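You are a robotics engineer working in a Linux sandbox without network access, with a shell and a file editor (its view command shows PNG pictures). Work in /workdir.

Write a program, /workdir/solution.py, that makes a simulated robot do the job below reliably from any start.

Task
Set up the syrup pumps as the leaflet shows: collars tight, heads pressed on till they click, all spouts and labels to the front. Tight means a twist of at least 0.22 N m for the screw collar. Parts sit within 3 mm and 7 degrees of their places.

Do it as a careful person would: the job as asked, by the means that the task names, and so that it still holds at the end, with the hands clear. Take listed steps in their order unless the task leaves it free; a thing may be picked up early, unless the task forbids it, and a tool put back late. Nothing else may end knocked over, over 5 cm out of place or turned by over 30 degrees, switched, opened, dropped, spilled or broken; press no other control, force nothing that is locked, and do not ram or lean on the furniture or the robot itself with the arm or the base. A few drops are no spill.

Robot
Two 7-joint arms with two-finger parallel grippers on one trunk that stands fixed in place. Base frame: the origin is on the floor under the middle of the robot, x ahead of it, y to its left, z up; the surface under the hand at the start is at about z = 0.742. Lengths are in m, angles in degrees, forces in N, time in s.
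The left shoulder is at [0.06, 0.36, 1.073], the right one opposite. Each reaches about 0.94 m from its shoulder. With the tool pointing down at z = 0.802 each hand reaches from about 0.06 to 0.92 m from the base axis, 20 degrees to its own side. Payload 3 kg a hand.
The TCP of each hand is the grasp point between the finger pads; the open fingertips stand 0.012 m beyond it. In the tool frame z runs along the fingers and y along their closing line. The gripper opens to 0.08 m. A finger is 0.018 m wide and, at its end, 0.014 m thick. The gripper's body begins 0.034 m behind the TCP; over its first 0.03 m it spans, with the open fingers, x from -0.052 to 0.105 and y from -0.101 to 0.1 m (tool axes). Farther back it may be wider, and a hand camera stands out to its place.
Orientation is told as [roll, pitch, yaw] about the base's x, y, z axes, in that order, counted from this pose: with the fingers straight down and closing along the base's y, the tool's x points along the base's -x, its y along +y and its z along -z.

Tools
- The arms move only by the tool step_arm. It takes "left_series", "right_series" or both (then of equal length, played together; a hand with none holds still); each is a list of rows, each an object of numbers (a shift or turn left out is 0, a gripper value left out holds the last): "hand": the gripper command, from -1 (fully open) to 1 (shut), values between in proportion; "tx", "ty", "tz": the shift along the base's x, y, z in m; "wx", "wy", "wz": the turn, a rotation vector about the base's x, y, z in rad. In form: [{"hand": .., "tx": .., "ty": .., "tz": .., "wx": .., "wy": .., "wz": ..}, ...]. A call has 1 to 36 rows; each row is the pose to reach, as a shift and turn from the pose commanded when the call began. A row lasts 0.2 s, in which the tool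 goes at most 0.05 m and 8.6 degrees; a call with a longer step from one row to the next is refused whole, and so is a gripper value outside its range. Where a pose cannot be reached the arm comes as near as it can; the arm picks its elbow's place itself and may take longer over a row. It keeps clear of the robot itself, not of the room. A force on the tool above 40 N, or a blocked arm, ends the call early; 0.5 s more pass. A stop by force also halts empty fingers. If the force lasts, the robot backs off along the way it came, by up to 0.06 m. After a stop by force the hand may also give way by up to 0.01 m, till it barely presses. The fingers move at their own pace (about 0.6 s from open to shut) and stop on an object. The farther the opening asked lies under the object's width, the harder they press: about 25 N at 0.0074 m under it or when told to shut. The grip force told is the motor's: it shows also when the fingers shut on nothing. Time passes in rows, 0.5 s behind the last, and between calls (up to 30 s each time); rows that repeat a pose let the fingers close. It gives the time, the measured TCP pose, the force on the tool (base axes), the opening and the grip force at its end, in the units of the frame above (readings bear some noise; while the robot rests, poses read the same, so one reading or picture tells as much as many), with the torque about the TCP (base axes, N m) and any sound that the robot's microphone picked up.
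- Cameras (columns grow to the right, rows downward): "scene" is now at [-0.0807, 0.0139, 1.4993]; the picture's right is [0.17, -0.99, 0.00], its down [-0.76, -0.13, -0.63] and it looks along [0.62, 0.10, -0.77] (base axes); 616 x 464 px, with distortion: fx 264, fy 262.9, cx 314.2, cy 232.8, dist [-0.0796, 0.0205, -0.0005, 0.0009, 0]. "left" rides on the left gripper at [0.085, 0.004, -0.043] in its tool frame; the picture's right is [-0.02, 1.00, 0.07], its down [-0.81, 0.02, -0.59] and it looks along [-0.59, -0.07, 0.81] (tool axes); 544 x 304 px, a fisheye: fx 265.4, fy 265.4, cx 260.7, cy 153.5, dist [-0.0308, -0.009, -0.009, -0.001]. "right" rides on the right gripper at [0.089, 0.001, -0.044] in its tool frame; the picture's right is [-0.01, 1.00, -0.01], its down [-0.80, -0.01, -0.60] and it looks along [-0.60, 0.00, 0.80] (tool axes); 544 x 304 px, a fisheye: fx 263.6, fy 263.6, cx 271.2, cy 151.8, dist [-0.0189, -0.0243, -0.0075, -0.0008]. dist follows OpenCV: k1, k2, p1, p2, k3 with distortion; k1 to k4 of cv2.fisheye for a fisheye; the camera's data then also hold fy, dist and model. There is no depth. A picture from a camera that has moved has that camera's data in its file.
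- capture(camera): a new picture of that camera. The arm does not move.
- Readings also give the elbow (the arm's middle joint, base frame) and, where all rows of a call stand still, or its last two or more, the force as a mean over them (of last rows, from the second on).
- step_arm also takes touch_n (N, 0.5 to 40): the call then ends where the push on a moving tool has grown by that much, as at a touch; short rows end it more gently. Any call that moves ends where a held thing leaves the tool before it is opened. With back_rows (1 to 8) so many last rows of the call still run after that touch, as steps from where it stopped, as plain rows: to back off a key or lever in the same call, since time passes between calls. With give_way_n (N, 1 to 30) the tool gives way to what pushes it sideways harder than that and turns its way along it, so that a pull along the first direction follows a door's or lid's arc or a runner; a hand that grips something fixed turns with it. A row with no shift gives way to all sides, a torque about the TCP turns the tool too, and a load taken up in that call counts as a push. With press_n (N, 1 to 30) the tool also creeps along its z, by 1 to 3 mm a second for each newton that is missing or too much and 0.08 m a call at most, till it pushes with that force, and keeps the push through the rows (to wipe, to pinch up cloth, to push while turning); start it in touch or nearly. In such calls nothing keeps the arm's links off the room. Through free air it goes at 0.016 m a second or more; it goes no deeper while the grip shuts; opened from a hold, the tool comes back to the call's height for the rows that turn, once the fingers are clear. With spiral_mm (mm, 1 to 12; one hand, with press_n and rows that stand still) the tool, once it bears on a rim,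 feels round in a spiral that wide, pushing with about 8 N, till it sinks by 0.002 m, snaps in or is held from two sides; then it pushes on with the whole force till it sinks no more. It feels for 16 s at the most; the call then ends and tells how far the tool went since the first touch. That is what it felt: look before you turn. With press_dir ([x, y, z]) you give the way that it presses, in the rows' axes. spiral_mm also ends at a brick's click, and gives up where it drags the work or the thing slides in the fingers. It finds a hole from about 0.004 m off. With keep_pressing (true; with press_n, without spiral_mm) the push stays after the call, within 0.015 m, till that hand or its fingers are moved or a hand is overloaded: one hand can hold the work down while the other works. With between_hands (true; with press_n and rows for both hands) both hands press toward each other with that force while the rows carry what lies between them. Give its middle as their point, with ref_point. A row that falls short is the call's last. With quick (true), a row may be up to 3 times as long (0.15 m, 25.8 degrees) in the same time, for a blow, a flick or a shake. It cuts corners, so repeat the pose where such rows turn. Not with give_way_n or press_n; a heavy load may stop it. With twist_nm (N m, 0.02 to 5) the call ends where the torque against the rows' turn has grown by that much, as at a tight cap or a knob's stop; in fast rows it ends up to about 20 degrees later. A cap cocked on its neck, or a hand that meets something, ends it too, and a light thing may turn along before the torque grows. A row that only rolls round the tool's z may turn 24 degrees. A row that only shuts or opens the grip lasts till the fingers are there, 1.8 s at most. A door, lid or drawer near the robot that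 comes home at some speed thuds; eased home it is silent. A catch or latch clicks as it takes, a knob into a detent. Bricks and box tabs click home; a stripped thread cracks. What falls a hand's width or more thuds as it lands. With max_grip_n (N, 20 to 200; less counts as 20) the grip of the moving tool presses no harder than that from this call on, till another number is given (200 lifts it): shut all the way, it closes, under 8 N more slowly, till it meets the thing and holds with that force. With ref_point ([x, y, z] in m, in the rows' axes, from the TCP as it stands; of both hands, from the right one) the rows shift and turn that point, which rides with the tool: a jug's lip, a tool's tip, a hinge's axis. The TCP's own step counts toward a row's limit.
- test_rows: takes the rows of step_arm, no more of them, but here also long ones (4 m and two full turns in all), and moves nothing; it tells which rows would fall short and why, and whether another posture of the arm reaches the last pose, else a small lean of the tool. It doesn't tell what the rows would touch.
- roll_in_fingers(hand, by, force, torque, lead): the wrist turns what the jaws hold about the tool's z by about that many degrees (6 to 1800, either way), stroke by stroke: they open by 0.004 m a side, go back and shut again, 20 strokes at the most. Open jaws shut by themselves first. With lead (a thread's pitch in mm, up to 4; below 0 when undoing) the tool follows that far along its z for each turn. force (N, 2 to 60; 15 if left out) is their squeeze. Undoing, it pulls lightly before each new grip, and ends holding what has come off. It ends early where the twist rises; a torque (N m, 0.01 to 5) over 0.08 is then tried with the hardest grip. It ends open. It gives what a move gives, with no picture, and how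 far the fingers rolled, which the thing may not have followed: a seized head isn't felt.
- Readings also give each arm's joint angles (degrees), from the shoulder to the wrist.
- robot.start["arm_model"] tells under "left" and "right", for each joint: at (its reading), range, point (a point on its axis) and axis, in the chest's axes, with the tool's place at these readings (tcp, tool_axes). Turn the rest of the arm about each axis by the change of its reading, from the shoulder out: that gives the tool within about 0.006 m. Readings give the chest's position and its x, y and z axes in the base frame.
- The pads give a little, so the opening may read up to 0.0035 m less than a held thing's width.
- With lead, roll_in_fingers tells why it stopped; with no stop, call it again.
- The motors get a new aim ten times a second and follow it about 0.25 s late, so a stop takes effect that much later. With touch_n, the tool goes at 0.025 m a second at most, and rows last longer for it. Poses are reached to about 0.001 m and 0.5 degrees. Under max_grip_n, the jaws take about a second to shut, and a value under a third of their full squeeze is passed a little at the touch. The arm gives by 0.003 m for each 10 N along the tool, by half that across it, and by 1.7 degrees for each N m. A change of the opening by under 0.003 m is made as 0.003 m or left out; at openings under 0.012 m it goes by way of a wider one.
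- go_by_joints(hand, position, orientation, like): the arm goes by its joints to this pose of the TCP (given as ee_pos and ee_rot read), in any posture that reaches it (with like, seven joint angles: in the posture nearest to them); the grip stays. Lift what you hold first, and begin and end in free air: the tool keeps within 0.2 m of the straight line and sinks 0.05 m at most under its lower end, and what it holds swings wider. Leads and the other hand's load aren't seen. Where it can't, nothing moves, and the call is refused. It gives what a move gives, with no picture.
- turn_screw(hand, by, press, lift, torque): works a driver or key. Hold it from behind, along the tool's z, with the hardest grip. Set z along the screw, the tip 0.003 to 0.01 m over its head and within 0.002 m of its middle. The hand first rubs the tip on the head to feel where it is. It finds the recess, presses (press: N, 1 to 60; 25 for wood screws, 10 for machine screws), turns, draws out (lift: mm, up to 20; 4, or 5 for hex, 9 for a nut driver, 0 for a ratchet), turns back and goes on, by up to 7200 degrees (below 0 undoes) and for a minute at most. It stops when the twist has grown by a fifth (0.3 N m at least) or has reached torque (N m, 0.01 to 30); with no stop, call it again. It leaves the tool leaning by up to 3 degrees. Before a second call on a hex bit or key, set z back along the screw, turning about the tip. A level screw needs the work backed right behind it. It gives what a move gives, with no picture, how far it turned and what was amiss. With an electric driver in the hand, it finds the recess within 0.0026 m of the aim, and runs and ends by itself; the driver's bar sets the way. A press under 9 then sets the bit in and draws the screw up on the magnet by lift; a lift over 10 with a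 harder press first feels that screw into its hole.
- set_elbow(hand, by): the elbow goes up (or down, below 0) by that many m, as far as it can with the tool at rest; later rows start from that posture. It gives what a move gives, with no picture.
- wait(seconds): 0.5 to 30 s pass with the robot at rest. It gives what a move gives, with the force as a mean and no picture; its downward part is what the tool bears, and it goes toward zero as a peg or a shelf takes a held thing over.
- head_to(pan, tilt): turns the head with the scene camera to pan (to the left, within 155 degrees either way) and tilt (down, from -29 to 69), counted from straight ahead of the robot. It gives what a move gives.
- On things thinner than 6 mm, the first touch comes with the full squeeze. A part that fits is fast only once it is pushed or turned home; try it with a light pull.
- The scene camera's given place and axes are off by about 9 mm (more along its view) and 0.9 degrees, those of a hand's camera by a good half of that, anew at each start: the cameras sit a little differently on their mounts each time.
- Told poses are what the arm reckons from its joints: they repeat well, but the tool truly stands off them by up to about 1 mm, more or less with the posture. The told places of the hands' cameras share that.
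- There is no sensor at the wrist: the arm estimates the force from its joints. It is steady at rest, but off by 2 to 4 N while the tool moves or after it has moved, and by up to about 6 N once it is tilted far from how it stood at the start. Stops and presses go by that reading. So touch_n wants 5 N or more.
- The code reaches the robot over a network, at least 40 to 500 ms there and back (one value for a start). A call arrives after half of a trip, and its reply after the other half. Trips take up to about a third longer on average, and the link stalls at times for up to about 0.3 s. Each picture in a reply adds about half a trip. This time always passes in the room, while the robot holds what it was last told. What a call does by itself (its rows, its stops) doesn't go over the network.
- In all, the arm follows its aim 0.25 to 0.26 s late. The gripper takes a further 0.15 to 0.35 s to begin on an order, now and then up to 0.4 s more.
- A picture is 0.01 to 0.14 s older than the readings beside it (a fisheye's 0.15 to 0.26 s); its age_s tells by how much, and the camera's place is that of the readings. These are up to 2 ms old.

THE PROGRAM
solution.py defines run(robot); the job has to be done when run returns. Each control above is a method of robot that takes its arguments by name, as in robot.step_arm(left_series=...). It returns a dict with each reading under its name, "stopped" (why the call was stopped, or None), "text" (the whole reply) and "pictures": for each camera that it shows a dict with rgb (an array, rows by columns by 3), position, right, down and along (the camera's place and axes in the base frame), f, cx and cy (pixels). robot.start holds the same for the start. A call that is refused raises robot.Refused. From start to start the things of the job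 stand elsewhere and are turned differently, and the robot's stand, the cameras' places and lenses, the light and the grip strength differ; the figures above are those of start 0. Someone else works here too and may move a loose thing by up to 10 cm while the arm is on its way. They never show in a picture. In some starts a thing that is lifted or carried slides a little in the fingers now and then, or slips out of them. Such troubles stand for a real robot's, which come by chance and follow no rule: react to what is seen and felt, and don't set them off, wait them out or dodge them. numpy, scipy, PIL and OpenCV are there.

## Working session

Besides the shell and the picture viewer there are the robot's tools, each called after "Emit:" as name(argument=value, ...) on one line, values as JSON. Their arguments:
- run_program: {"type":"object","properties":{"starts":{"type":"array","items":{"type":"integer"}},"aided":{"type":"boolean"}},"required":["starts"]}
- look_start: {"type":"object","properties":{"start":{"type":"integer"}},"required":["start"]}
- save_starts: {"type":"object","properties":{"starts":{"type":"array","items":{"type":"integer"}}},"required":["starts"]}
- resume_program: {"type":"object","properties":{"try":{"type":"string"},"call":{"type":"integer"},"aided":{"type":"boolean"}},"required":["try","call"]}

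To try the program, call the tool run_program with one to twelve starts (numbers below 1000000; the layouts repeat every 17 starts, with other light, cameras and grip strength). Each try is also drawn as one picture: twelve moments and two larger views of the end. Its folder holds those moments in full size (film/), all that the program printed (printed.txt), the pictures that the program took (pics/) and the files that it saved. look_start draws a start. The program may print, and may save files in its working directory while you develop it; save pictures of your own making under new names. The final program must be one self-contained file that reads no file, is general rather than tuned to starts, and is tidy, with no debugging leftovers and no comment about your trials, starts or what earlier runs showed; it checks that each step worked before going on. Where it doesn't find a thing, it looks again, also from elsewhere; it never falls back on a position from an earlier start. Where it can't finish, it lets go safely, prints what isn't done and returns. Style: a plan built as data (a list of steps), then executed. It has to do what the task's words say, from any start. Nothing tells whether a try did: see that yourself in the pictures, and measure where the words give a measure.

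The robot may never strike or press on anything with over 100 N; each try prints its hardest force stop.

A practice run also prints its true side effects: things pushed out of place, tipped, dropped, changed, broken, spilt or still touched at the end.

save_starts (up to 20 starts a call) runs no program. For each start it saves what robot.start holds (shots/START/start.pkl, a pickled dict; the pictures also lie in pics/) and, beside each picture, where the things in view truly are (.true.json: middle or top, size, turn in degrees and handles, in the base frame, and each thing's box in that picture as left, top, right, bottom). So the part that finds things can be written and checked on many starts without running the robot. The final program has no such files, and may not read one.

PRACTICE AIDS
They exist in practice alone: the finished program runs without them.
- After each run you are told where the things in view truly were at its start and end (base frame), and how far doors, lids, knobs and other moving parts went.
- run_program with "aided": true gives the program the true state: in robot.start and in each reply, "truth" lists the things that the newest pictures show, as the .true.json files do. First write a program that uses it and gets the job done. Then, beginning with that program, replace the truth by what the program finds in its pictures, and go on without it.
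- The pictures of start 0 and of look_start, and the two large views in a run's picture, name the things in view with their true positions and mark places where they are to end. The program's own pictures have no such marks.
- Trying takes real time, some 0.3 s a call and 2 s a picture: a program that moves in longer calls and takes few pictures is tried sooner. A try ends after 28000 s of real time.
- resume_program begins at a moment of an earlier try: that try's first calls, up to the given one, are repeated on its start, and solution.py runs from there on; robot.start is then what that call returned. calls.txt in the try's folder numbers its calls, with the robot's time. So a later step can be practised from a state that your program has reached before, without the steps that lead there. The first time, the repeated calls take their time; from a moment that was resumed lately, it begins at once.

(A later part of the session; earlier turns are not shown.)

```bash
cd /workdir && cat src/55_planning.py src/60_rig.py
```

```text
# ---------------------------------------------------------------------------------------------- grasp planning

def directions(axis, first, angles):
    return [apply(turn(axis, angle), first) for angle in angles]


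# Where each kind can be held: the point between the pads (mm), the closing directions, the width (mm), how far
# the point lies beyond the TCP (mm), a cost, and how far above its seat the part is let go in this grip (mm;
# inf: the grip is no good for seating it).
GRIPS = {
    "trough": [((x, 0, 14), [X], 3, 6.5, 2, 0) for x in (-24.4, 24.4)]
    + [((0, y, 13), [X], 51.8, 7.5, 0, 0) for y in (-BAY_PITCH / 2, BAY_PITCH / 2)],
    "plate": [((0, 0, 24), [Y], 51.6, 5, 0, 0), ((0, 0, 33), [X], 5.2, 7.5, 2, 6.5)]
    + [((0, 0, z), [Y], 51.6, depth, 1, 0) for z in (10, 18.6) for depth in (10.7, 13)],
    "bottle": [((0, 0, 119.5), [X, Y], 56, -30, 0, 0), ((0, 0, 112), directions(Z, Y, (0, 45, 90, 135)), 32.2, 5, 2, 0)]
    + [((s * 16 * axis[1], s * 16 * axis[0], 82), [axis], 56, 4, 1, 0) for axis in (X, Y) for s in (-1, 1)],
    "stem": [((0, 0, 132), directions(Z, Y, range(0, 180, 30)), 14.6, 2, 0, 0)],
    "collar": [((0, 0, z), directions(Z, Y, range(0, 180, 30)), 43.6, 7, 0, 0) for z in (16, 4.6)],
    "head": [((0, 0, 23.3), [Y], 33, 2, 0, 0), ((0, 0, 23.3), directions(Z, Y, (-35, 35)), 33, 2, 1, 0)]
    + [((x, 0, 18), directions(X, Y, (0, 75, 105)), 7.4, 5, 2, np.inf) for x in (-40, -58)],
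}
LEAST_GAP, LEAST_ROOM, AWKWARD = 3.5 * MM, 1.2 * MM, 6.0


@dataclass(eq=False)
class Grip:
    """A way to hold a part. tool is the TCP's pose in the part's frame; in a rough grip the part may turn."""
    tool: np.ndarray
    width: float
    cost: float = 0.0
    drop: float = 0.0
    rough: bool = False


@dataclass
class Leg:
    """One arm takes the part in this grip and brings it to this pose."""
    arm: Arm
    grip: Grip
    place: np.ndarray


def clearance(tool, opening, cloud):
    """How near the gripper comes to the cloud, up to 20 mm."""
    local = apply(inverse(tool), cloud)
    local = local[(local[:, 2] < 0.032) & (np.abs(local[:, :2]).max(1) < 0.135)]
    return gripper_shape(round(opening / MM)).distance(local).min(initial=0.02)


def gripper_cloud(tools, opening=FULL_OPENING):
    """Points all over the gripper, for one pose or for each of many."""
    tools = np.asarray(tools)
    return gripper_shape(round(opening / MM)).cloud @ tools[..., :3, :3].swapaxes(-1, -2) + tools[..., None, :3, 3]


@lru_cache(None)
def grips_of(kind, scale):
    """Each listed way to hold the part, from every direction in which the gripper gets there."""
    cloud, grips = scale * shape_of(kind).cloud, []
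    for point, axes, width, depth, cost, drop in GRIPS[kind]:
        for axis, side, tilt in itertools.product(axes, (0, 180), range(0, 360, 15)):
            tool = (shift(np.array(point) * MM * scale) @ swing(Y, axis) @ turn(Z, side) @ turn(Y, tilt) @ DOWN
                    @ shift(-depth * MM * Z))
            grip = Grip(tool, width * MM * scale, cost, drop * MM)
            if clearance(tool, grip.width + 2 * LEAST_GAP, cloud) > 2 * MM:
                grips.append(grip)
    return grips


def rough_grip(part, x, y, z, yaw, lean, roll):
    """The grip with the fingertips' lower edge at this point (mm, from the part's middle), if it would hold."""
    tool = (shift(part.middle + np.array([x, y, z]) * MM) @ turn(Z, yaw) @ turn(X, roll) @ turn(Y, lean)
            @ shift(np.array([np.clip(-lean, -9, 9), 0, FINGERTIP]) * MM) @ DOWN)
    tool = inverse(part.pose) @ tool
    skin = apply(inverse(tool), part.scale * part.shape.skin)
    between = np.abs(skin - 3 * MM * Z)[:, ::2].max(1) < 9 * MM
    if not between.any():
        return None
    across, facing = skin[between, 1], part.shape.skin_normals[between] @ tool[:3, 1]
    low, high = across.min(), across.max()
    square = min(facing[across > high - 3 * MM].max(), -facing[across < low + 3 * MM].min())
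    tool, opening = tool @ shift((low + high) / 2 * Y), high - low + 2 * LEAST_GAP
    if square < 0.8 or opening > FULL_OPENING or clearance(tool, opening, part.scale * part.shape.cloud) < 1 * MM:
        return None
    bite = FINGERTIP * MM - skin[between, 2].min()
    cost = 15 * (1 - square) + 50 * abs(skin[:, 0].mean()) + 2 * rises(bite, 6 * MM, 2 * MM)
    return Grip(tool, high - low, cost, rough=True)


class Planner:
    """Chooses the arm and the grip for bringing a part somewhere, with a change of grip on the way if need be."""

    def __init__(self, world, arms):
        self.world, self.arms = world, arms
        self.troubled = []

    @contextmanager
    def trying(self, tool):
        """Notes the tool's pose as one to avoid if the work there runs into trouble."""
        self.troubled.append(tool)
        yield
        self.troubled.pop()

    def troubles_at(self, tools, within=0.015):
        """How often the work has run into trouble near each of the poses."""
        offsets = [inverse(tool) @ tools for tool in self.troubled]
        return sum((np.linalg.norm(offset[..., :3, 3], axis=-1) < within) & (offset.trace(0, -2, -1) > 3.85)
                   for offset in offsets)

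    def costs(self, part, places, grips, aloft=False):
        """How awkward it is for each arm to hold the part at each place in each grip (inf: impossible)."""
        table, cloud, distances = self.world.table, self.world.cloud([part]), self.world.distance_field([part])
        tools = (np.array(places)[:, None] @ np.array([grip.tool for grip in grips])).reshape(-1, 4, 4)
        openings = np.tile([grip.width + 2 * LEAST_GAP for grip in grips], len(places))
        lowest = [part.at(place).corners[:, 2].min() for place in places]
        lifts = np.repeat(np.maximum(table + 0.195 - np.array(lowest), 0.02), len(grips))
        _, firsts, copies = np.unique(np.column_stack([tools.reshape(-1, 16), openings]).round(4) + 0.0, axis=0,
                                      return_index=True, return_inverse=True)
        tools, openings, lifts = tools[firsts], openings[firsts], lifts[firsts]
        costs = np.full((len(self.arms), len(tools)), np.inf)
        for cost, arm in zip(costs, self.arms):
            inward = -arm.outward * tools[:, 1, 2]
            tried = np.flatnonzero((tools[:, 2, 2] < 0.1) & (inward > (0.45 if aloft else -0.8)))
            lifted = tools[tried] + lifts[tried, None, None] * (shift(Z) - pose())
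            spare = np.min([arm.spare(tools[tried], distances), arm.spare(tools[tried] @ shift(-0.06 * Z)),
                            arm.spare(lifted)], axis=0)
            cost[tried] = np.where(spare > 4, 1.5 * rises(spare, 30, 4), np.inf)
        for i in np.flatnonzero(np.isfinite(costs).any(0)):
            above_table = gripper_cloud(tools[i], openings[i])[:, 2].min() > table + 0.5 * MM
            room = clearance(tools[i], openings[i], cloud) if above_table else 0.0
            lean = 0.0 if aloft else angle_between(tools[i, :3, 2], -Z)
            costs[:, i] += 2 * rises(room, 10 * MM, 0) ** 2 + lean / 12 if room > LEAST_ROOM else np.inf
        costs += 4 * ~self.world.off_the_walls(tools) + 2 * self.troubles_at(tools)
        return costs[:, copies.ravel()].reshape(len(self.arms), len(places), len(grips))

    def seating_costs(self, part, goals, grips):
        """As costs, for the poses at which the part is let go."""
        costs = np.full((len(self.arms), len(goals), len(grips)), np.inf)
        for drop in {grip.drop for grip in grips} - {np.inf}:
            same = [i for i, grip in enumerate(grips) if grip.drop == drop]
            costs[..., same] = self.costs(part, [shift(drop * Z) @ goal for goal in goals], [grips[i] for i in same])
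        return costs

    def direct(self, part, grips, costs, places):
        """The cheapest single leg, if there is one; a long way for the joints adds to the cost."""
        legs = []
        for index in np.argsort(costs, axis=None)[:min(60, np.isfinite(costs).sum())]:
            arm, place, grip = np.unravel_index(index, costs.shape)
            leg = Leg(self.arms[arm], grips[grip], places[place])
            first, last = leg.arm.kinematics.solve([part.pose @ leg.grip.tool, leg.place @ leg.grip.tool])[0]
            legs.append((costs.flat[index] + np.abs(last - first).max() / 8, leg))
        return [min(legs, key=lambda entry: entry[0])[1]] if legs else []

    def handed_over(self, part, grips, taking, leaving, places):
        """The cheapest two legs with a handover in the air between them, if there are any."""
        firsts, seconds = (np.argsort(cost.min((0, 1)))[:min(60, np.isfinite(cost.min((0, 1))).sum())]
                           for cost in (taking, leaving))
        if not len(firsts) or not len(seconds):
            return []
        stops = [shift((0.5, 0, self.world.table + 0.36)) @ turn(Z, yaw) @ pose(rotation)
                 @ shift(-part.scale * part.shape.middle)
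                 for rotation in Rotation.create_group("I").as_matrix() for yaw in (0, 25, 50)]
        giving = self.costs(part, stops, [grips[i] for i in firsts], aloft=True) + taking[..., firsts]
        getting = self.costs(part, stops, [grips[i] for i in seconds], aloft=True) + leaving.min(1)[:, None, seconds]
        room = np.array([[clearance(grips[j].tool, grips[j].width + 4 * LEAST_GAP,
                                    gripper_cloud(grips[i].tool, grips[i].width + 2 * LEAST_GAP))
                          for j in seconds] for i in firsts])
        totals = giving[..., None] + getting[::-1, :, None] + np.where(room > 4 * MM, -150 * room, np.inf)
        if np.isinf(totals.min()):
            return []
        giver, stop, first, second = np.unravel_index(totals.argmin(), totals.shape)
        place = places[leaving[1 - giver, :, seconds[second]].argmin()]
        return [Leg(self.arms[giver], grips[firsts[first]], stops[stop]),
                Leg(self.arms[1 - giver], grips[seconds[second]], place)]

    def pulled_clear(self, part, rests):
        """A leg to one of the rests in any grip that gets at the part. Random grips are varied toward more room."""
        cloud, distances = self.world.cloud([part]), self.world.distance_field([part])
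        picker = np.random.default_rng(len(self.troubled))
        points = (picker.choice(part.to_base(part.shape.cloud), 3000) - part.middle) / MM
        trials, found = np.hstack([points, picker.uniform(-1, 1, (3000, 3)) * (180, 50, 15)]), []
        for _ in range(7):
            fresh = [(trial, grip) for trial in trials for grip in [rough_grip(part, *trial)] if grip]
            tools = np.array([part.pose @ grip.tool for _, grip in fresh]).reshape(-1, 4, 4)
            for i in np.flatnonzero(np.max([arm.spare(tools, distances) for arm in self.arms], 0) > 8):
                opening = fresh[i][1].width + 2 * LEAST_GAP
                room = min(clearance(tools[i], opening, cloud), 2.5 * MM,
                           gripper_cloud(tools[i], opening)[:, 2].min() - self.world.table + 1.5 * MM)
                found.append((fresh[i][1].cost - 2 * room / MM, *fresh[i]))
            found.sort(key=lambda entry: entry[0])
            best = list({(entry[1][3] // 30, entry[1][4] // 30): entry for entry in reversed(found)}.values())
            best = sorted(best, key=lambda entry: entry[0])[:12]
            if not best:
                return []
            trials = np.repeat([trial for _, trial, _ in best], 80, axis=0)
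            trials += picker.normal(size=trials.shape) * picker.uniform(size=(len(trials), 1)) * (6, 6, 2, 12, 8, 4)
        grips = [grip for _, _, grip in best]
        taking = self.costs(part, [part.pose], grips) + [grip.cost for grip in grips]
        return self.direct(part, grips, taking + self.costs(part, shift(15 * MM * Z) @ rests, grips), rests)

    def legs(self, part, goals):
        """The legs to one of the goals, or else to a place on the table where the part can be taken anew.

        Also returns whether they end at a goal."""
        grips = grips_of(part.kind, part.scale)
        own = np.array([grip.cost for grip in grips])
        taking = self.costs(part, [part.pose], grips) + own
        seating = self.seating_costs(part, goals, grips)
        if (taking + seating).min() < AWKWARD:
            return self.direct(part, grips, taking + seating, goals), True
        rests = self.world.free_places(part)
        resting = self.costs(part, rests, grips)
        onward = (resting + own + seating.min(1, keepdims=True)).min((0, 2), keepdims=True)
        if (taking + resting + onward).min() < (2 * taking + seating).min() - 2:
            return self.direct(part, grips, taking + resting + onward, rests), False
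        legs = (self.direct(part, grips, taking + seating, goals)
                or self.handed_over(part, grips, taking, seating + own, goals))
        if legs:
            return legs, True
        legs = (self.handed_over(part, grips, taking, resting + own + onward, rests)
                or self.direct(part, grips, taking + resting, rests) or self.pulled_clear(part, rests))
        if not legs:
            raise Impasse(f"the fingers can't get at the {part.kind}")
        return legs, False

    def opening_for(self, part, tool, width):
        """The opening that leaves the fingers most room, both toward the part and toward other things."""
        cloud = self.world.cloud(but=[part])
        openings = [min(width + 2 * gap, FULL_OPENING) for gap in (LEAST_GAP, 5 * MM, 7 * MM, 9 * MM)]
        return max(openings, key=lambda opening: min((opening - width) / 2, clearance(tool, opening, cloud)))


# ---------------------------------------------------------------------------------------------- moving and looking

# The things to find, with how many there are of each, in the order in which they are best told apart.
INVENTORY = (("bottle", 3), ("stand", 1), ("holder", 1), ("board", 1), ("trough", 1), ("plate", 3), ("stem", 3),
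             ("collar", 3), ("head", 3))

# Views as (how far to the arm's own side the target lies, distance, yaw, lean): of the table, and round the rack.
OVERVIEWS = ((0.08, 0.44, 20, 15), (0.33, 0.42, 0, 5))
RACK_VIEWS = ((0, 0.29, -30, 12), (0, 0.25, 75, 22), (0, 0.31, 155, 18), (0.29, 0.40, 165, 18), (0.29, 0.36, 80, 28))
LONGEST_HOP = 0.45
TABLE_MIDDLE = (0.57, 0.07, NOMINAL_TABLE)
REBOUND = 0.8 * MM      # how far the tool rests above a surface after it has touched it


class Rig:
    """Both arms: moves them over the things, one at a time, and looks with their cameras."""

    def __init__(self, robot):
        self.link = Link(robot)
        self.world = World()
        self.arms = [Arm(self.link, side) for side in SIDES]
        self.planner = Planner(self.world, self.arms)
        for arm, partner in zip(self.arms, reversed(self.arms)):
            arm.partner = partner

    def park(self, but=None):
        for arm in self.arms:
            if arm is not but and gap_between(arm.pose, arm.home)[0] > 0.02:
                self.travel(arm, arm.home, alone=False)

    def leeway(self, arm, tools, postures=None):
        """How far the arm and its load are above everything else at each of the poses."""
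        balls = arm.kinematics.links(arm.kinematics.solve(tools)[0] if postures is None else postures)
        points = [gripper_cloud(tools), *(balls + corner for corner in lathe((0.03, -LINK_RADIUS), sides=4))]
        if arm.load is not None:
            points.append([arm.load.at(tool @ inverse(arm.grip.tool)).to_base(arm.load.shape.cloud[::5])
                           for tool in tools])
        return self.world.headroom(np.concatenate(points, axis=1), but=[arm.load]).min(1)

    def skyway(self, arm, target):
        """Poses from above the tool to above the target that pass over everything.

        They are as level and as straight as the reach allows; else they slope, or bend toward the shoulder."""
        straight, options = np.array([arm.pose, *arm.route(target, TRAVEL_SPEED)]), []
        for bend, slope in itertools.product((0, 2, 4), (0, 0.01, 0.025, 0.06)):
            way = np.pad(straight, ((bend, bend), (0, 0), (0, 0)), "edge")
            index, inward = np.arange(len(way))[:, None], (arm.shoulder - way[:, :3, 3]) * (1, 1, 0)
            far = rises(np.linalg.norm(inward, axis=1, keepdims=True), 0.4, 0.65)
            way[:, :3, 3] += 0.04 * np.minimum(index, index[::-1]).clip(0, bend) * far * unit(inward)
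            needed = way[:, 2, 3] - self.leeway(arm, way)
            way[:, 2, 3] = np.maximum(way[:, 2, 3], (needed - slope * np.abs(index - index.T)).max(1))
            beyond = arm.kinematics.solve(way)[1] <= 0
            if not beyond.any():
                return way
            options.append((beyond.mean() + (beyond * way[:, 2, 3])[[0, -1]].sum() * 100, way))
        return min(options, key=lambda option: option[0])[1]

    def cross(self, arm, target, alone=True):
        """Goes up, and across to above the target in as few hops as stay above everything."""
        if alone:
            self.park(but=arm)
        way, here = self.skyway(arm, target), 0
        postures, spare = arm.kinematics.solve(way)

        def hop_to(i):
            sweep = np.linspace(arm.joints, postures[i], 24)
            return (spare[i] > 0 and gap_between(arm.pose, way[i])[0] < LONGEST_HOP
                    and self.leeway(arm, arm.kinematics.tools(sweep), sweep).min() > -0.01
                    and arm.hop(way[i], postures[i]))

        arm.move(way[0])
        while here < len(way) - 1:
            here = next(filter(hop_to, range(len(way) - 1, here, -1)), here + 1)
            if not arm.is_at(way[here]):
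                arm.move(way[here], TRAVEL_SPEED)

    def descend(self, arm, target):
        """Goes down to the target, slowly once it is among the things."""
        among_things = max(-self.leeway(arm, [target])[0], 0)
        if arm.pose[2, 3] > target[2, 3] + among_things + 0.02:
            arm.move(shift(among_things * Z) @ target, TRAVEL_SPEED / 2)
        if arm.pose[2, 3] > target[2, 3] + 2 * MM:
            arm.creep(target)

    def travel(self, arm, target, opening=None, alone=True):
        self.cross(arm, target, alone)
        if opening is not None and abs(opening - arm.opening) > 2 * MM:
            arm.set_opening(opening)
        self.descend(arm, target)

    def tour(self, centre, stops):
        """Pictures by both hands from the stops round the centre pose, drawn in where they are out of reach."""
        views = []
        for arm, (aside, distance, yaw, lean) in itertools.product(self.arms, stops):
            target = apply(centre, (0, arm.outward * aside, 0.01))
            tool = arm.viewpoint(target, distance, -arm.outward * yaw, lean)
            tools = [shift(unit((arm.shoulder - target) * (1, 1, 0)) * back) @ tool for back in np.arange(0, 0.3, 0.02)]
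            free = self.world.headroom(gripper_cloud(tools)).min(1) > -0.03
            for index in np.flatnonzero(free & (arm.spare(tools) > 8))[:1]:
                self.travel(arm, tools[index], FULL_OPENING)
                views.append(arm.picture())
        return views

    def look(self, points, earlier=(), but=(), facing=None):
        """A close, clear picture of the points from another side than the earlier ones, or of a face with this normal."""
        middle, others = points.mean(0), self.world.bodies(but=but)
        nearest = max(0.17, 2.3 * np.linalg.norm(points - middle, axis=1).max())
        sample = points[::len(points) // 16 + 1]
        options = []
        for arm in self.arms:
            tools = np.array([[arm.viewpoint(middle, nearest + more, yaw, lean) for more in np.arange(0, 0.25, 0.025)]
                              for yaw in range(0, 360, 20) for lean in (-16, 0, 16)])
            free = self.world.headroom(gripper_cloud(tools)[..., ::4, :]).min(-1) > 0
            free &= self.world.off_the_walls(tools)
            free[free] = arm.spare(tools[free]) > 12
            for tool in (row[usable.argmax()] for row, usable in zip(tools, free) if usable.any()):
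                eye = (tool @ arm.camera)[:3, 3]
                seen = np.mean(np.min([body.entry(eye, sample) for body in others], axis=0) > 0.98)
                news = min([rises(angle_between(eye - middle, view.eye - middle), 0, 55) for view in earlier] + [1])
                square = 1.0 if facing is None else unit(eye - middle) @ facing - 0.3
                effort = np.dot(gap_between(arm.pose, tool), (1, 0.001)) + 5 * self.planner.troubles_at(tool, 0.07)
                options.append(((seen + 0.02) * news * square / np.linalg.norm(eye - middle) / (1 + effort), arm, tool))
        if not options:
            raise Trouble("no hand gets a view of the place")
        _, arm, tool = max(options, key=lambda option: option[0])
        with self.planner.trying(tool):
            self.travel(arm, tool, FULL_OPENING)
        return arm.picture()

    def looks(self, points, count, but=(), earlier=()):
        """The earlier views and so many more."""
        views = list(earlier)
        for _ in range(count):
            views.append(self.look(points, views, but))
        return views

    def find_rack(self, aside):
        """Finds the rack and the leaflet from high up, then calibrates the cameras on it; returns the pictures."""
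        world, views = self.world, self.tour(shift(np.add(TABLE_MIDDLE, aside)), OVERVIEWS)
        world.find_rack(views)
        world.find_leaflet(views)
        rack = world.bodies("rack")[0]
        for arm in self.arms:
            arm.home = arm.parking_place(np.clip(0.5 - abs(rack.middle - arm.shoulder)[1], 0, 0.2))
        views += self.tour(rack.pose, RACK_VIEWS)
        calibrate(world, views, [rack], (12, 8, 6, 4, 3))
        for arm in self.arms:
            arm.mount.known = True
        calibrate(world, views, [rack], (3, 3, 2, 2))
        if fit(rack.at(rack.pose), views, [], STILL_SLACK, (3, 3)) < RACK_FOUND:
            raise Trouble("the rack is not where it seemed to be")
        return views

    def touch_rack(self):
        """Finds the table's height by touching the floor of the rack's tray with the fingertips."""
        world, rack = self.world, self.world.bodies("rack")[0]
        spots = [rack.at(rack.pose @ shift(np.array([TRAY_X, y, FLOOR]) * MM * rack.scale)).pose for y in (-40, 0, 40)]
        tools = [shift(FINGERTIP * MM * Z) @ spot @ turn(Z, yaw) @ DOWN for spot in spots for yaw in (0, 180)]
        options = [(min(spare / 30, 1) + 50 * clearance(shift(-5 * MM * Z) @ tool, 0, world.cloud(but=[rack])), arm, tool)
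                   for arm in self.arms for spare, tool in zip(arm.spare(tools), tools)]
        _, arm, tool = max(options, key=lambda option: option[0])
        self.travel(arm, shift(15 * MM * Z) @ tool, opening=0)
        if not arm.feel(shift(-15 * MM * Z) @ tool):
            raise Trouble("the rack's floor was not felt")
        world.resize(1, arm.pose[2, 3] - tool[2, 3] - REBOUND)
        world.table_slack = 0.001 * MM
        arm.move(shift(30 * MM * Z) @ tool)

    def take_stock(self, views, inventory=INVENTORY):
        """Finds the things of the inventory, looking again from other places while a part is missing."""
        world, rack = self.world, self.world.bodies("rack")[0]
        for aside in ((0, 0, 0), (-0.1, 0, 0), (0.1, 0, 0)):
            if any(aside):
                views = views + self.tour(rack.pose @ shift(aside), RACK_VIEWS[2:] + OVERVIEWS)
            missing = [kind for kind, count in inventory if not world.gather(kind, count, views) and kind in GRIPS]
            if not missing:
                break
        for kind in PRINTS:
            if len(world.bodies(kind)) == 3:
                world.tell_flavours(world.bodies(kind), views)

    def survey(self, aside):
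        """Finds everything on the table, beginning with views that lie this far aside from its middle."""
        world, views = self.world, self.find_rack(aside)
        for kind, count in INVENTORY[:2]:
            world.gather(kind, count, views)
        self.touch_rack()
        calibrate(world, views, world.bodies("rack"), (8, 6, 4, 3, 3, 2, 2, 2))
        world.find_leaflet(views)
        world.known = world.bodies("rack", "leaflet")
        world.find_table(views)
        self.take_stock(views)

    def read_order(self):
        """The flavours from left to right as the leaflet shows them."""
        world, rack, views = self.world, self.world.bodies("rack")[0], []
        for _ in range(5):
            leaflets = world.bodies("leaflet")
            if leaflets:
                panel = leaflet_panel(leaflets[0], 5, 7).reshape(-1, 3)
                views.append(self.look(panel, views, leaflets, apply(pose(leaflets[0].pose[:3, :3]), (-0.88, 0, 0.48))))
                order = read_leaflet(leaflets[0], views[-1])
                if order:
                    return order
            views.append(self.look(rack.to_base(box((200, 330), (0, 400), (0, 150)) * MM), views, leaflets, -X))
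            world.find_leaflet(views)
        raise Trouble("the leaflet can't be read")

    def search_for(self, part, views, radius):
        """Looks for a lost part within the radius of its last place."""
        world = self.world
        spot = np.array([*part.middle[:2], world.table])
        if radius < 0.2:
            views = views + self.looks(spot + lathe((radius, 0.02), (radius / 2, 0.02), sides=8), 5, but=[part])
        else:
            views = self.tour(world.bodies("rack")[0].pose @ shift((0.1 - radius / 4) * X), RACK_VIEWS + OVERVIEWS)
        world.find_again(part, views, np.clip([spot[:2] - radius, spot[:2] + radius], *WORK_AREA))

    def locate(self, part):
        """Measures the part where it was last seen, or else searches in ever wider rounds; returns close views."""
        world, views = self.world, []
        for radius in (0.13, 0.3, 0.8, None):
            if not part.fallen:
                views = self.looks(world.open_points(part), 2, but=[part])
                if part.steady and world.confirm(part, views):
                    return views
                views = self.looks(world.open_points(part), 2, but=[part], earlier=views)
                if world.remeasure(part, views):
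                    return views
            if radius and not part.fast:
                self.search_for(part, views, radius)
        raise Impasse(f"the {part.kind} is not to be found")

    def find_print(self, part, views):
        """Turns the model's front to the part's label or lettering, looking at face after face till that is clear."""
        faces, others = faces_of(part), self.world.bodies(but=[part])
        unvisited = [face for face in faces if face.pose[2, 0] < 0.5]
        while True:
            scores = {face: print_score(face, views, others) for face in faces}
            best, second = sorted(faces, key=lambda face: -scores[face])[:2]
            if scores[best] > scores[second] + 0.3 or not unvisited:
                part.pose = best.pose
                return
            face = max(unvisited, key=scores.get)
            unvisited.remove(face)
            views = views + [self.look(print_patches(face)[0].reshape(-1, 3), (), [part], -face.pose[:3, 0])]
```

```bash
cd /workdir && cat src/70_handling.py src/80_plan.py
```

```text
# ---------------------------------------------------------------------------------------------- handling

@dataclass(frozen=True)
class Seat:
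    """How a kind of part sits on the thing under it. Lengths are in mm."""
    base: str
    x: float
    z: float
    spins: tuple        # turns about the vertical that leave it right
    rim: float          # how far above the seat it can first meet something
    leeway: float       # up to this height above the seat it has gone in


ANY_SPIN = tuple(range(0, 360, 30))
SEATS = {
    "trough": Seat("rack", TRAY_X, FLOOR, (0, 180), 8, 2.7),
    "plate": Seat("rack", SLOT_X, FLOOR, (0,), 14, 4),
    "bottle": Seat("rack", POCKET_X, FLOOR, (0,), 33, 4),
    "stem": Seat("bottle", 0, 11, ANY_SPIN, 109, 4),
    "collar": Seat("stem", 0, 103, ANY_SPIN, 60, 12),
    "head": Seat("stem", 0, 144, (0,), 17, 8.5),
}
STEM_TOP, THREAD_PITCH, THREAD_TRAVEL, UPSIDE_DOWN_PROUD = 155.0, 3.0, 7.5, 14.5
PLACE_TOLERANCE, ANGLE_TOLERANCE, TIGHT = 3 * MM, 7.0, 0.22
SPIRAL_FORCE, CLINGING_FORCE, CLICK_FORCE = 8, 8, 30

# The offsets (mm) from which a part feels for its seat, one after the other.
OFFSETS = ((0, 0, 0), (0, 0, 0), (0, 3, 0), (0, -3, 0), (3, 0, 0), (-3, 0, 0))

# How far a load may be expected to lie off in the fingers, and how it may have slid (mm) and swung in them.
IN_HAND_SLACK = np.array([1 * MM, 0.1 * MM, 1 * MM, 0.003, 0.01, 0.003])
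SLIDES = [(0, angle) for angle in (0, -8, 8, -17, 17, -30, 30)] + [(slide, 0) for slide in (7, 14, 21, 28)]


class Hands:
    """Takes parts, seats them, screws and presses."""

    def __init__(self, rig):
        self.rig, self.world, self.planner = rig, rig.world, rig.planner
        self.origin = None      # where the latest part was taken

    def seat_pose(self, kind, base, bay):
        """Where the part belongs: upright on its base, and turned like the rack."""
        seat, rack = SEATS[kind], self.world.bodies("rack")[0]
        y = BAYS[bay] if base.kind == "rack" else 0.0
        point = base.to_base(np.array([seat.x, y, seat.z]) * MM)
        if base.kind == "stem":
            point[:2] = base.to_base(SEATS["head"].z * MM * Z)[:2]
        return pose(rack.pose[:3, :3], point)

    def sits(self, part, goal):
        """Whether the part is in its seat."""
        seat, offset = SEATS[part.kind], part.pose[:3, 3] - goal[:3, 3]
        if seat.spins == ANY_SPIN:
            offset = part.to_base(part.shape.high * Z) - part.at(goal).to_base(part.shape.high * Z)
            angle = angle_between(part.pose[:3, 2], Z)
        else:
            angle = min(gap_between(part.pose, goal @ turn(Z, spin))[1] for spin in seat.spins)
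        return (np.linalg.norm(offset[:2]) < PLACE_TOLERANCE and -10 * MM < offset[2] < seat.leeway * MM
                and angle < ANGLE_TOLERANCE)

    @staticmethod
    def standoff(part, tool):
        """The shift back along the tool that brings the fingertips clear of the part."""
        local = apply(inverse(tool), part.to_base(part.shape.cloud))
        return shift((local[np.abs(local[:, 0]) < 0.03, 2].min(initial=0.0) - (FINGERTIP + 12) * MM) * Z)

    @staticmethod
    def shut(part, arm, grip):
        """Shuts the fingers on the part, which they centre and square up."""
        arm.set_opening(0)
        if not grip.width * (0.6 if grip.rough else 1) - 4.5 * MM < arm.opening < grip.width + 2.5 * MM:
            raise Trouble(f"the fingers did not close on the {part.kind}")
        slip = (inverse(part.pose @ grip.tool) @ arm.pose)[:3, 3] * (1, 0, 1)
        arm.load, arm.grip = part, replace(grip, tool=grip.tool @ shift(slip))

    def take(self, part, arm, grip):
        """Takes the part, after a look from just above it that it is still there."""
        back = self.standoff(part, part.pose @ grip.tool) @ shift(-0.02 * grip.rough * Z)
        opening = self.planner.opening_for(part, part.pose @ grip.tool, grip.width)
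        with self.planner.trying(part.pose @ grip.tool):
            self.rig.travel(arm, part.pose @ grip.tool @ back, opening)
        if not self.world.confirm(part, [arm.picture()], least=CONFIRMED / 2):
            raise Trouble(f"the {part.kind} is no longer where it was")
        self.origin = part.pose
        with self.planner.trying(part.pose @ grip.tool):
            arm.creep(part.pose @ grip.tool)
            self.shut(part, arm, grip)
        if grip.rough:
            arm.move(arm.pose @ back)

    def hand_over(self, first, second):
        """Passes the load from the arm of the first leg to that of the second."""
        giver, taker, part = first.arm, second.arm, first.arm.load
        self.rig.travel(giver, first.place @ giver.grip.tool)
        self.measure_load(giver)
        giver.move(first.place @ giver.grip.tool)
        tool = part.pose @ second.grip.tool
        self.rig.travel(taker, tool @ shift(-0.08 * Z), second.grip.width + 4 * LEAST_GAP, alone=False)
        taker.creep(tool)
        self.shut(part, taker, second.grip)
        self.let_go(giver)
        giver.move(giver.pose @ shift(-0.05 * Z))

    def measure_load(self, arm, doubt=0.17):
        """Finds how the load lies in the fingers. It counts as slid or swung if that fits better by the doubt."""
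        part, view, tool, others = arm.load, arm.picture(), arm.pose, self.world.bodies(but=[arm.load])
        lever = np.eye(6)
        lever[:3, 3:] = np.cross(part.pose[:3, 3] - tool[:3, 3], np.eye(3))
        spread = lever @ np.kron(np.eye(2), tool[:3, :3]) * IN_HAND_SLACK
        if part.kind == "head" or arm.grip.rough:
            spread[:, [3, 5]] *= 10
        slack, held = spread @ spread.T, part.at(part.pose)
        merits = {held: fit(held, [view], others, slack, (5, 4, 4, 3, 3), stray=0.4 * MM) + doubt}
        downward = tool[2, 1] * tool[:3, 1] - Z
        for slide, angle in SLIDES:
            slid = part.at(shift(slide * MM * downward) @ tool @ turn(Y, angle) @ inverse(tool) @ part.pose)
            merit = fit(slid, [view], others, 9 * slack, (15, 11, 8, 6, 4, 3, 3), stray=0.4 * MM)
            merits[slid] = merit - gap_between(slid.pose, part.pose)[1] / 300
        part.pose = max(merits, key=merits.get).pose
        arm.grip = replace(arm.grip, tool=inverse(part.pose) @ tool)

    def lower(self, arm, goal):
        """Lowers the load till it sits at the goal, feeling round in a spiral where it bears on a rim."""
        part, seat = arm.load, SEATS[arm.load.kind]
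        deep_enough = goal[2, 3] + seat.leeway * MM * part.scale + arm.grip.drop / 1.5
        height = seat.rim * MM * part.scale + 12 * MM
        self.rig.cross(arm, shift(height * Z) @ goal @ arm.grip.tool)
        self.measure_load(arm)
        with self.planner.trying(goal @ arm.grip.tool):
            for offset in OFFSETS:
                seated = shift(np.multiply(offset, MM)) @ goal @ arm.grip.tool
                if clearance(shift(arm.grip.drop * Z) @ seated, arm.grip.width, self.world.cloud([part])) < -2 * MM:
                    raise Trouble(f"the {part.kind} has slid too far in the fingers")
                self.rig.descend(arm, shift(height * Z) @ seated)
                arm.creep(shift(height * Z) @ seated)
                if arm.feel(shift((arm.grip.drop or -2 * MM) * Z) @ seated) and part.pose[2, 3] > deep_enough:
                    arm.press_down(SPIRAL_FORCE, rows=3, spiral_mm=4)
                if part.pose[2, 3] < deep_enough:
                    return
                arm.move(shift(6 * MM * Z) @ arm.pose)
                self.measure_load(arm, doubt=0.04)
                height = part.pose[2, 3] - goal[2, 3]
            raise Trouble(f"the {part.kind} does not go into its seat")

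    def let_go(self, arm):
        """Opens the fingers, rocks them loose if a pad clings to the load, and draws them back from it."""
        part, arm.load = arm.load, None
        arm.set_opening(self.planner.opening_for(part, arm.pose, max(arm.opening, arm.grip.width)))
        for axis, angle in ((Z, 3), (Y, 3), (Z, 5), (Y, 5)):
            if abs(arm.reading("wrist_force") @ arm.pose[:3, 1]) > CLINGING_FORCE:
                arm.follow([arm.aim @ turn(axis, angle * step) for step in (1, 2, 3, 2, 1, 0, -1, -2, -3, -2, -1, 0)])
        arm.move(arm.pose @ self.standoff(part, arm.pose))

    def set_down(self, arm, place):
        """Lowers the load onto the table at the place and lets it go."""
        part = arm.load
        self.rig.cross(arm, place @ arm.grip.tool)
        self.measure_load(arm)
        self.rig.descend(arm, shift(25 * MM * Z) @ place @ arm.grip.tool)
        arm.feel(shift(-1.5 * MM * Z) @ place @ arm.grip.tool)
        self.let_go(arm)
        part.pose, part.steady = place, False

    def put_down(self, arm):
        """Puts the load back where it was taken or on a free place, or else on whatever is under it."""
        part, arm.grip = arm.load, replace(arm.grip, drop=0.0)
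        places = [self.origin, *self.world.free_places(part)]
        costs = self.planner.costs(part, places, [arm.grip])[self.rig.arms.index(arm), :, 0]
        costs[0] += -2 if self.origin[2, 2] > 0.99 and not arm.grip.rough else np.inf
        with suppress(Trouble):
            if np.isinf(costs.min()):
                self.rig.travel(arm, shift((places[1] - part.pose)[:3, 3] * (1, 1, 0)) @ arm.pose)
            elif costs.argmin():
                self.set_down(arm, places[costs.argmin()])
            else:
                self.lower(arm, self.origin)
                self.let_go(arm)
                part.pose = self.origin
        if arm.load is not None:
            arm.feel(shift((self.world.table - arm.pose[2, 3]) * Z) @ arm.pose)
            self.let_go(arm)

    def bring(self, part, goal):
        """Brings the part to its seat, or to where it can be taken in a better grip. A head is pressed on at once."""
        legs, seated = self.planner.legs(part, [goal @ turn(Z, spin) for spin in SEATS[part.kind].spins])
        self.take(part, legs[0].arm, legs[0].grip)
        if len(legs) > 1:
            self.hand_over(*legs)
        arm, place, clicks = legs[-1].arm, legs[-1].place, self.rig.link.clicks
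        if not seated:
            self.set_down(arm, place)
            return
        self.lower(arm, place)
        if part.kind == "head":
            arm.press_down(CLICK_FORCE)
            part.fast, part.steady = self.rig.link.clicks > clicks, False
        self.let_go(arm)
        if part.kind != "head" or part.fast:
            part.pose = pose(place[:3, :3], (*part.pose[:2, 3], place[2, 3]))

    @staticmethod
    def upright_tool(arm, point):
        """The pose straight down at the point that leaves the wrist in the middle of its range."""
        tools = [shift(point) @ turn(Z, yaw) @ DOWN for yaw in range(0, 360, 15)]
        return tools[np.argmin(np.abs(np.degrees(arm.kinematics.solve(tools)[0][:, 6]) - WRIST_MIDDLE))]

    def stand_over(self, point, opening):
        """Brings the TCP of the handier arm to the point, straight from above; returns that arm."""
        arm = max(self.rig.arms, key=lambda arm: arm.spare([self.upright_tool(arm, point)])[0])
        self.rig.travel(arm, self.upright_tool(arm, point), opening)
        return arm

    @staticmethod
    def run_down(arm, point):
        """Rolls the collar between the fingers till the twist rises, for five turns at most."""
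        for _ in range(10):
            arm.move(pose(arm.pose[:3, :3], point + THREAD_PITCH * MM / 2 * Z))
            reply = arm.command("roll_in_fingers", hand=arm.side, by=180, force=15, torque=0.4, lead=THREAD_PITCH)
            if reply["stopped"]:
                return

    @staticmethod
    def sound(arm, depth):
        """The height of what the fingertips meet within this depth under them."""
        tool = arm.aim
        touched, height = arm.feel(shift(-depth * Z) @ tool), arm.pose[2, 3] - FINGERTIP * MM - REBOUND
        arm.move(tool)
        if not touched:
            raise Trouble("the fingertips met nothing")
        return height

    @staticmethod
    def wind_up(arm):
        """Grips the collar and turns on till it is well tight or the fingers slip; returns the twist that it bore.

        The torque reading has an offset, which is taken in the same turn with the fingers open."""
        opening, idle, gripped = arm.opening, arm.roll(4, 1.5), []
        arm.set_opening(0)
        while len(gripped) < 6 or (len(gripped) < 16 and np.mean(gripped[-6:]) - np.mean(idle) < 2 * TIGHT):
            gripped += arm.roll(2, 3.5)
        arm.set_opening(opening)
        return np.convolve(gripped, np.ones(6) / 6, "valid").max() - np.mean(idle + arm.roll(4, 1.5))

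    def tighten(self, collar, stem):
        """Runs the collar down its thread, feels that it is down, and winds it tight, with the palm over the stem."""
        point = stem.to_base(STEM_TOP * MM * Z) - (PALM - 2) * MM * Z
        point[:2] = (point + collar.middle)[:2] / 2
        down = shift((*point[:2], self.seat_pose("collar", stem, 0)[2, 3] - THREAD_TRAVEL * MM * collar.scale))
        opening = 2 * collar.shape.high[0] * collar.scale + 12 * MM
        arm = self.stand_over(point + THREAD_PITCH * MM / 2 * Z, opening)
        self.run_down(arm, point)
        arm.move(self.upright_tool(arm, point + 28 * MM * Z))
        arm.set_opening(24 * MM)
        proud = self.sound(arm, 31 * MM) - collar.at(down).corners[:, 2].max()
        if proud > UPSIDE_DOWN_PROUD * MM * collar.scale:
            collar.pose = shift((proud + collar.shape.high[2] * collar.scale) * Z) @ down @ turn(X, 180)
        if proud > THREAD_PITCH * MM:
            raise Trouble("the collar's thread does not take")
        collar.pose, collar.fast, stem.fast = down, True, True
        arm.set_opening(opening)
        for margin in (0.05, 0.03, 0.01):
            arm.move(self.upright_tool(arm, point))
            if self.wind_up(arm) > TIGHT + margin:
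                return
        raise Trouble("the collar does not come tight")

    def press(self, head):
        """Presses on the head with the shut fingertips; returns the height at which its top then stands."""
        top = head.to_base(head.shape.high * Z) + FINGERTIP * MM * Z
        arm, clicks = self.stand_over(top + 12 * MM * Z, opening=0), self.rig.link.clicks
        tool = arm.aim
        if not arm.feel(shift(-22 * MM * Z) @ tool):
            raise Trouble("the head was not felt")
        arm.press_down(CLICK_FORCE)
        head.fast = self.rig.link.clicks > clicks
        arm.move(tool)
        return self.sound(arm, 25 * MM)


# ---------------------------------------------------------------------------------------------- the plan

ATTEMPTS = 14
PUMP = ("bottle", "stem", "collar", "head")


@dataclass(frozen=True)
class Step:
    action: str         # the Job method that does it
    kind: str
    bay: int = 1        # counted from the left
    flavour: str = None

    def __str__(self):
        return f"{self.action} the {self.flavour + ' ' if self.flavour else ''}{self.kind} (bay {self.bay + 1})"

    def builds_on(self, earlier):
        return self.bay == earlier.bay and (self.kind == earlier.kind or {self.kind, earlier.kind} <= set(PUMP))


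def make_plan(order):
    """The leaflet's steps, for the flavours in this order from left to right."""
    plan = [Step("seat", "trough")]
    plan += [Step("seat", kind, bay, flavour) for kind in ("plate", "bottle") for bay, flavour in enumerate(order)]
    plan += [Step("seat", "stem", bay) for bay in range(3)]
    plan += [Step(action, "collar", bay) for bay in range(3) for action in ("seat", "tighten")]
    plan += [Step(action, "head", bay) for bay in range(3) for action in ("seat", "press")]
    plan += [replace(step, action="check") for step in plan if step.kind in ("trough", "plate", "bottle")]
    return plan


class Job:
    """Carries out the steps of a plan, each with its check and its retries."""

    def __init__(self, rig):
        self.rig, self.world, self.hands = rig, rig.world, Hands(rig)
        self.chosen = {}

    def prepare(self):
        """Surveys the table and reads the leaflet, from other places if that fails; returns the plan."""
        for aside in ((0, 0, 0), (0.06, 0.08, 0), (-0.06, -0.08, 0), (-0.06, 0.08, 0.03)):
            try:
                self.rig.survey(aside)
                return make_plan(self.rig.read_order())
            except Trouble as trouble:
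                print(f"survey: {trouble}")
        raise Impasse("The table could not be surveyed.")

    def part(self, kind, bay, flavour=None):
        """The part that is meant for this bay; of parts that are alike, the one nearest to the robot goes first."""
        if kind == "rack":
            return self.world.bodies("rack")[0]
        if (kind, bay) not in self.chosen:
            free = [body for body in self.world.bodies(kind, but=self.chosen.values()) if body.flavour == flavour]
            if not free:
                raise Impasse(f"no {kind} was found for bay {bay + 1}")
            self.chosen[kind, bay] = min(free, key=lambda body: body.middle[0])
        return self.chosen[kind, bay]

    def goal(self, step):
        """Where the step's part belongs, after a fresh look at its base if that may have moved."""
        base = self.part(SEATS[step.kind].base, step.bay)
        if not base.steady:
            self.rig.locate(base)
        return self.hands.seat_pose(step.kind, base, step.bay)

    def seat(self, step):
        part = self.part(step.kind, step.bay, step.flavour)
        goal, views = self.goal(step), self.rig.locate(part)
        if part.kind in PRINTS:
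            self.rig.find_print(part, views)
        if self.hands.sits(part, goal):
            return True
        if part.fast:
            raise Impasse(f"the {part.kind} is fast, but not in its place")
        self.hands.bring(part, goal)
        return False

    def check(self, step):
        """Sees that later steps have left the part in its seat, or else seats it again."""
        return self.seat(step)

    def tighten(self, step):
        bottle, stem, collar = (self.part(kind, step.bay) for kind in ("bottle", "stem", "collar"))
        if not collar.steady and not self.seat(step):
            return False
        bottle.fast = True
        self.hands.tighten(collar, stem)
        stem.steady = False
        views = self.rig.locate(stem)
        for part in (bottle, collar):
            self.world.remeasure(part, views)
        return True

    def press(self, step):
        head = self.part("head", step.bay)
        if not head.fast:
            self.rig.locate(head)
            home = head.at(self.goal(step)).to_base(head.shape.high * Z)[2]
            head.fast = self.hands.press(head) < home + 2.5 * MM or head.fast
            head.steady = False
        return head.fast

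    def recover(self, step):
        """Frees the hands, and trusts no place that the step may have changed."""
        for kind in (step.kind, SEATS[step.kind].base):
            if (kind, step.bay) in self.chosen:
                self.chosen[kind, step.bay].steady = False
        self.free_hands()

    def free_hands(self):
        for arm in self.rig.arms:
            with suppress(Trouble):
                if arm.load is not None:
                    self.hands.put_down(arm)
                else:
                    arm.set_opening(min(arm.opening + 8 * MM, FULL_OPENING))

    def carry_out(self, step):
        """Whether the step got done. It is given up at the second impasse."""
        impasses = 0
        for _ in range(ATTEMPTS):
            try:
                if getattr(self, step.action)(step):
                    return True
            except Trouble as trouble:
                print(f"{step}: {trouble}")
                self.recover(step)
                impasses += isinstance(trouble, Impasse)
                if impasses == 2:
                    break
        return False

    def execute(self, plan):
        """Does the steps in their order and strikes them off the plan.

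        A step that fails is put off, with those that build on it: first till the other parts of its kind are out
        of the way, then till the end."""
        rounds = [list(steps) for _, steps in itertools.groupby(plan, key=lambda step: step.kind)]
        for step in [step for steps in rounds for step in 2 * steps] + plan:
            if step in plan and not any(map(step.builds_on, plan[:plan.index(step)])) and self.carry_out(step):
                plan.remove(step)


def run(robot):
    rig = Rig(robot)
    job = Job(rig)
    undone = ["the whole job"]
    try:
        undone = job.prepare()
        job.execute(undone)
    except Trouble as trouble:
        print(trouble)
    finally:
        job.free_hands()
        with suppress(Trouble):
            rig.park()
        print("Not done: " + "; ".join(map(str, undone)) if undone else "All steps are done.")
```

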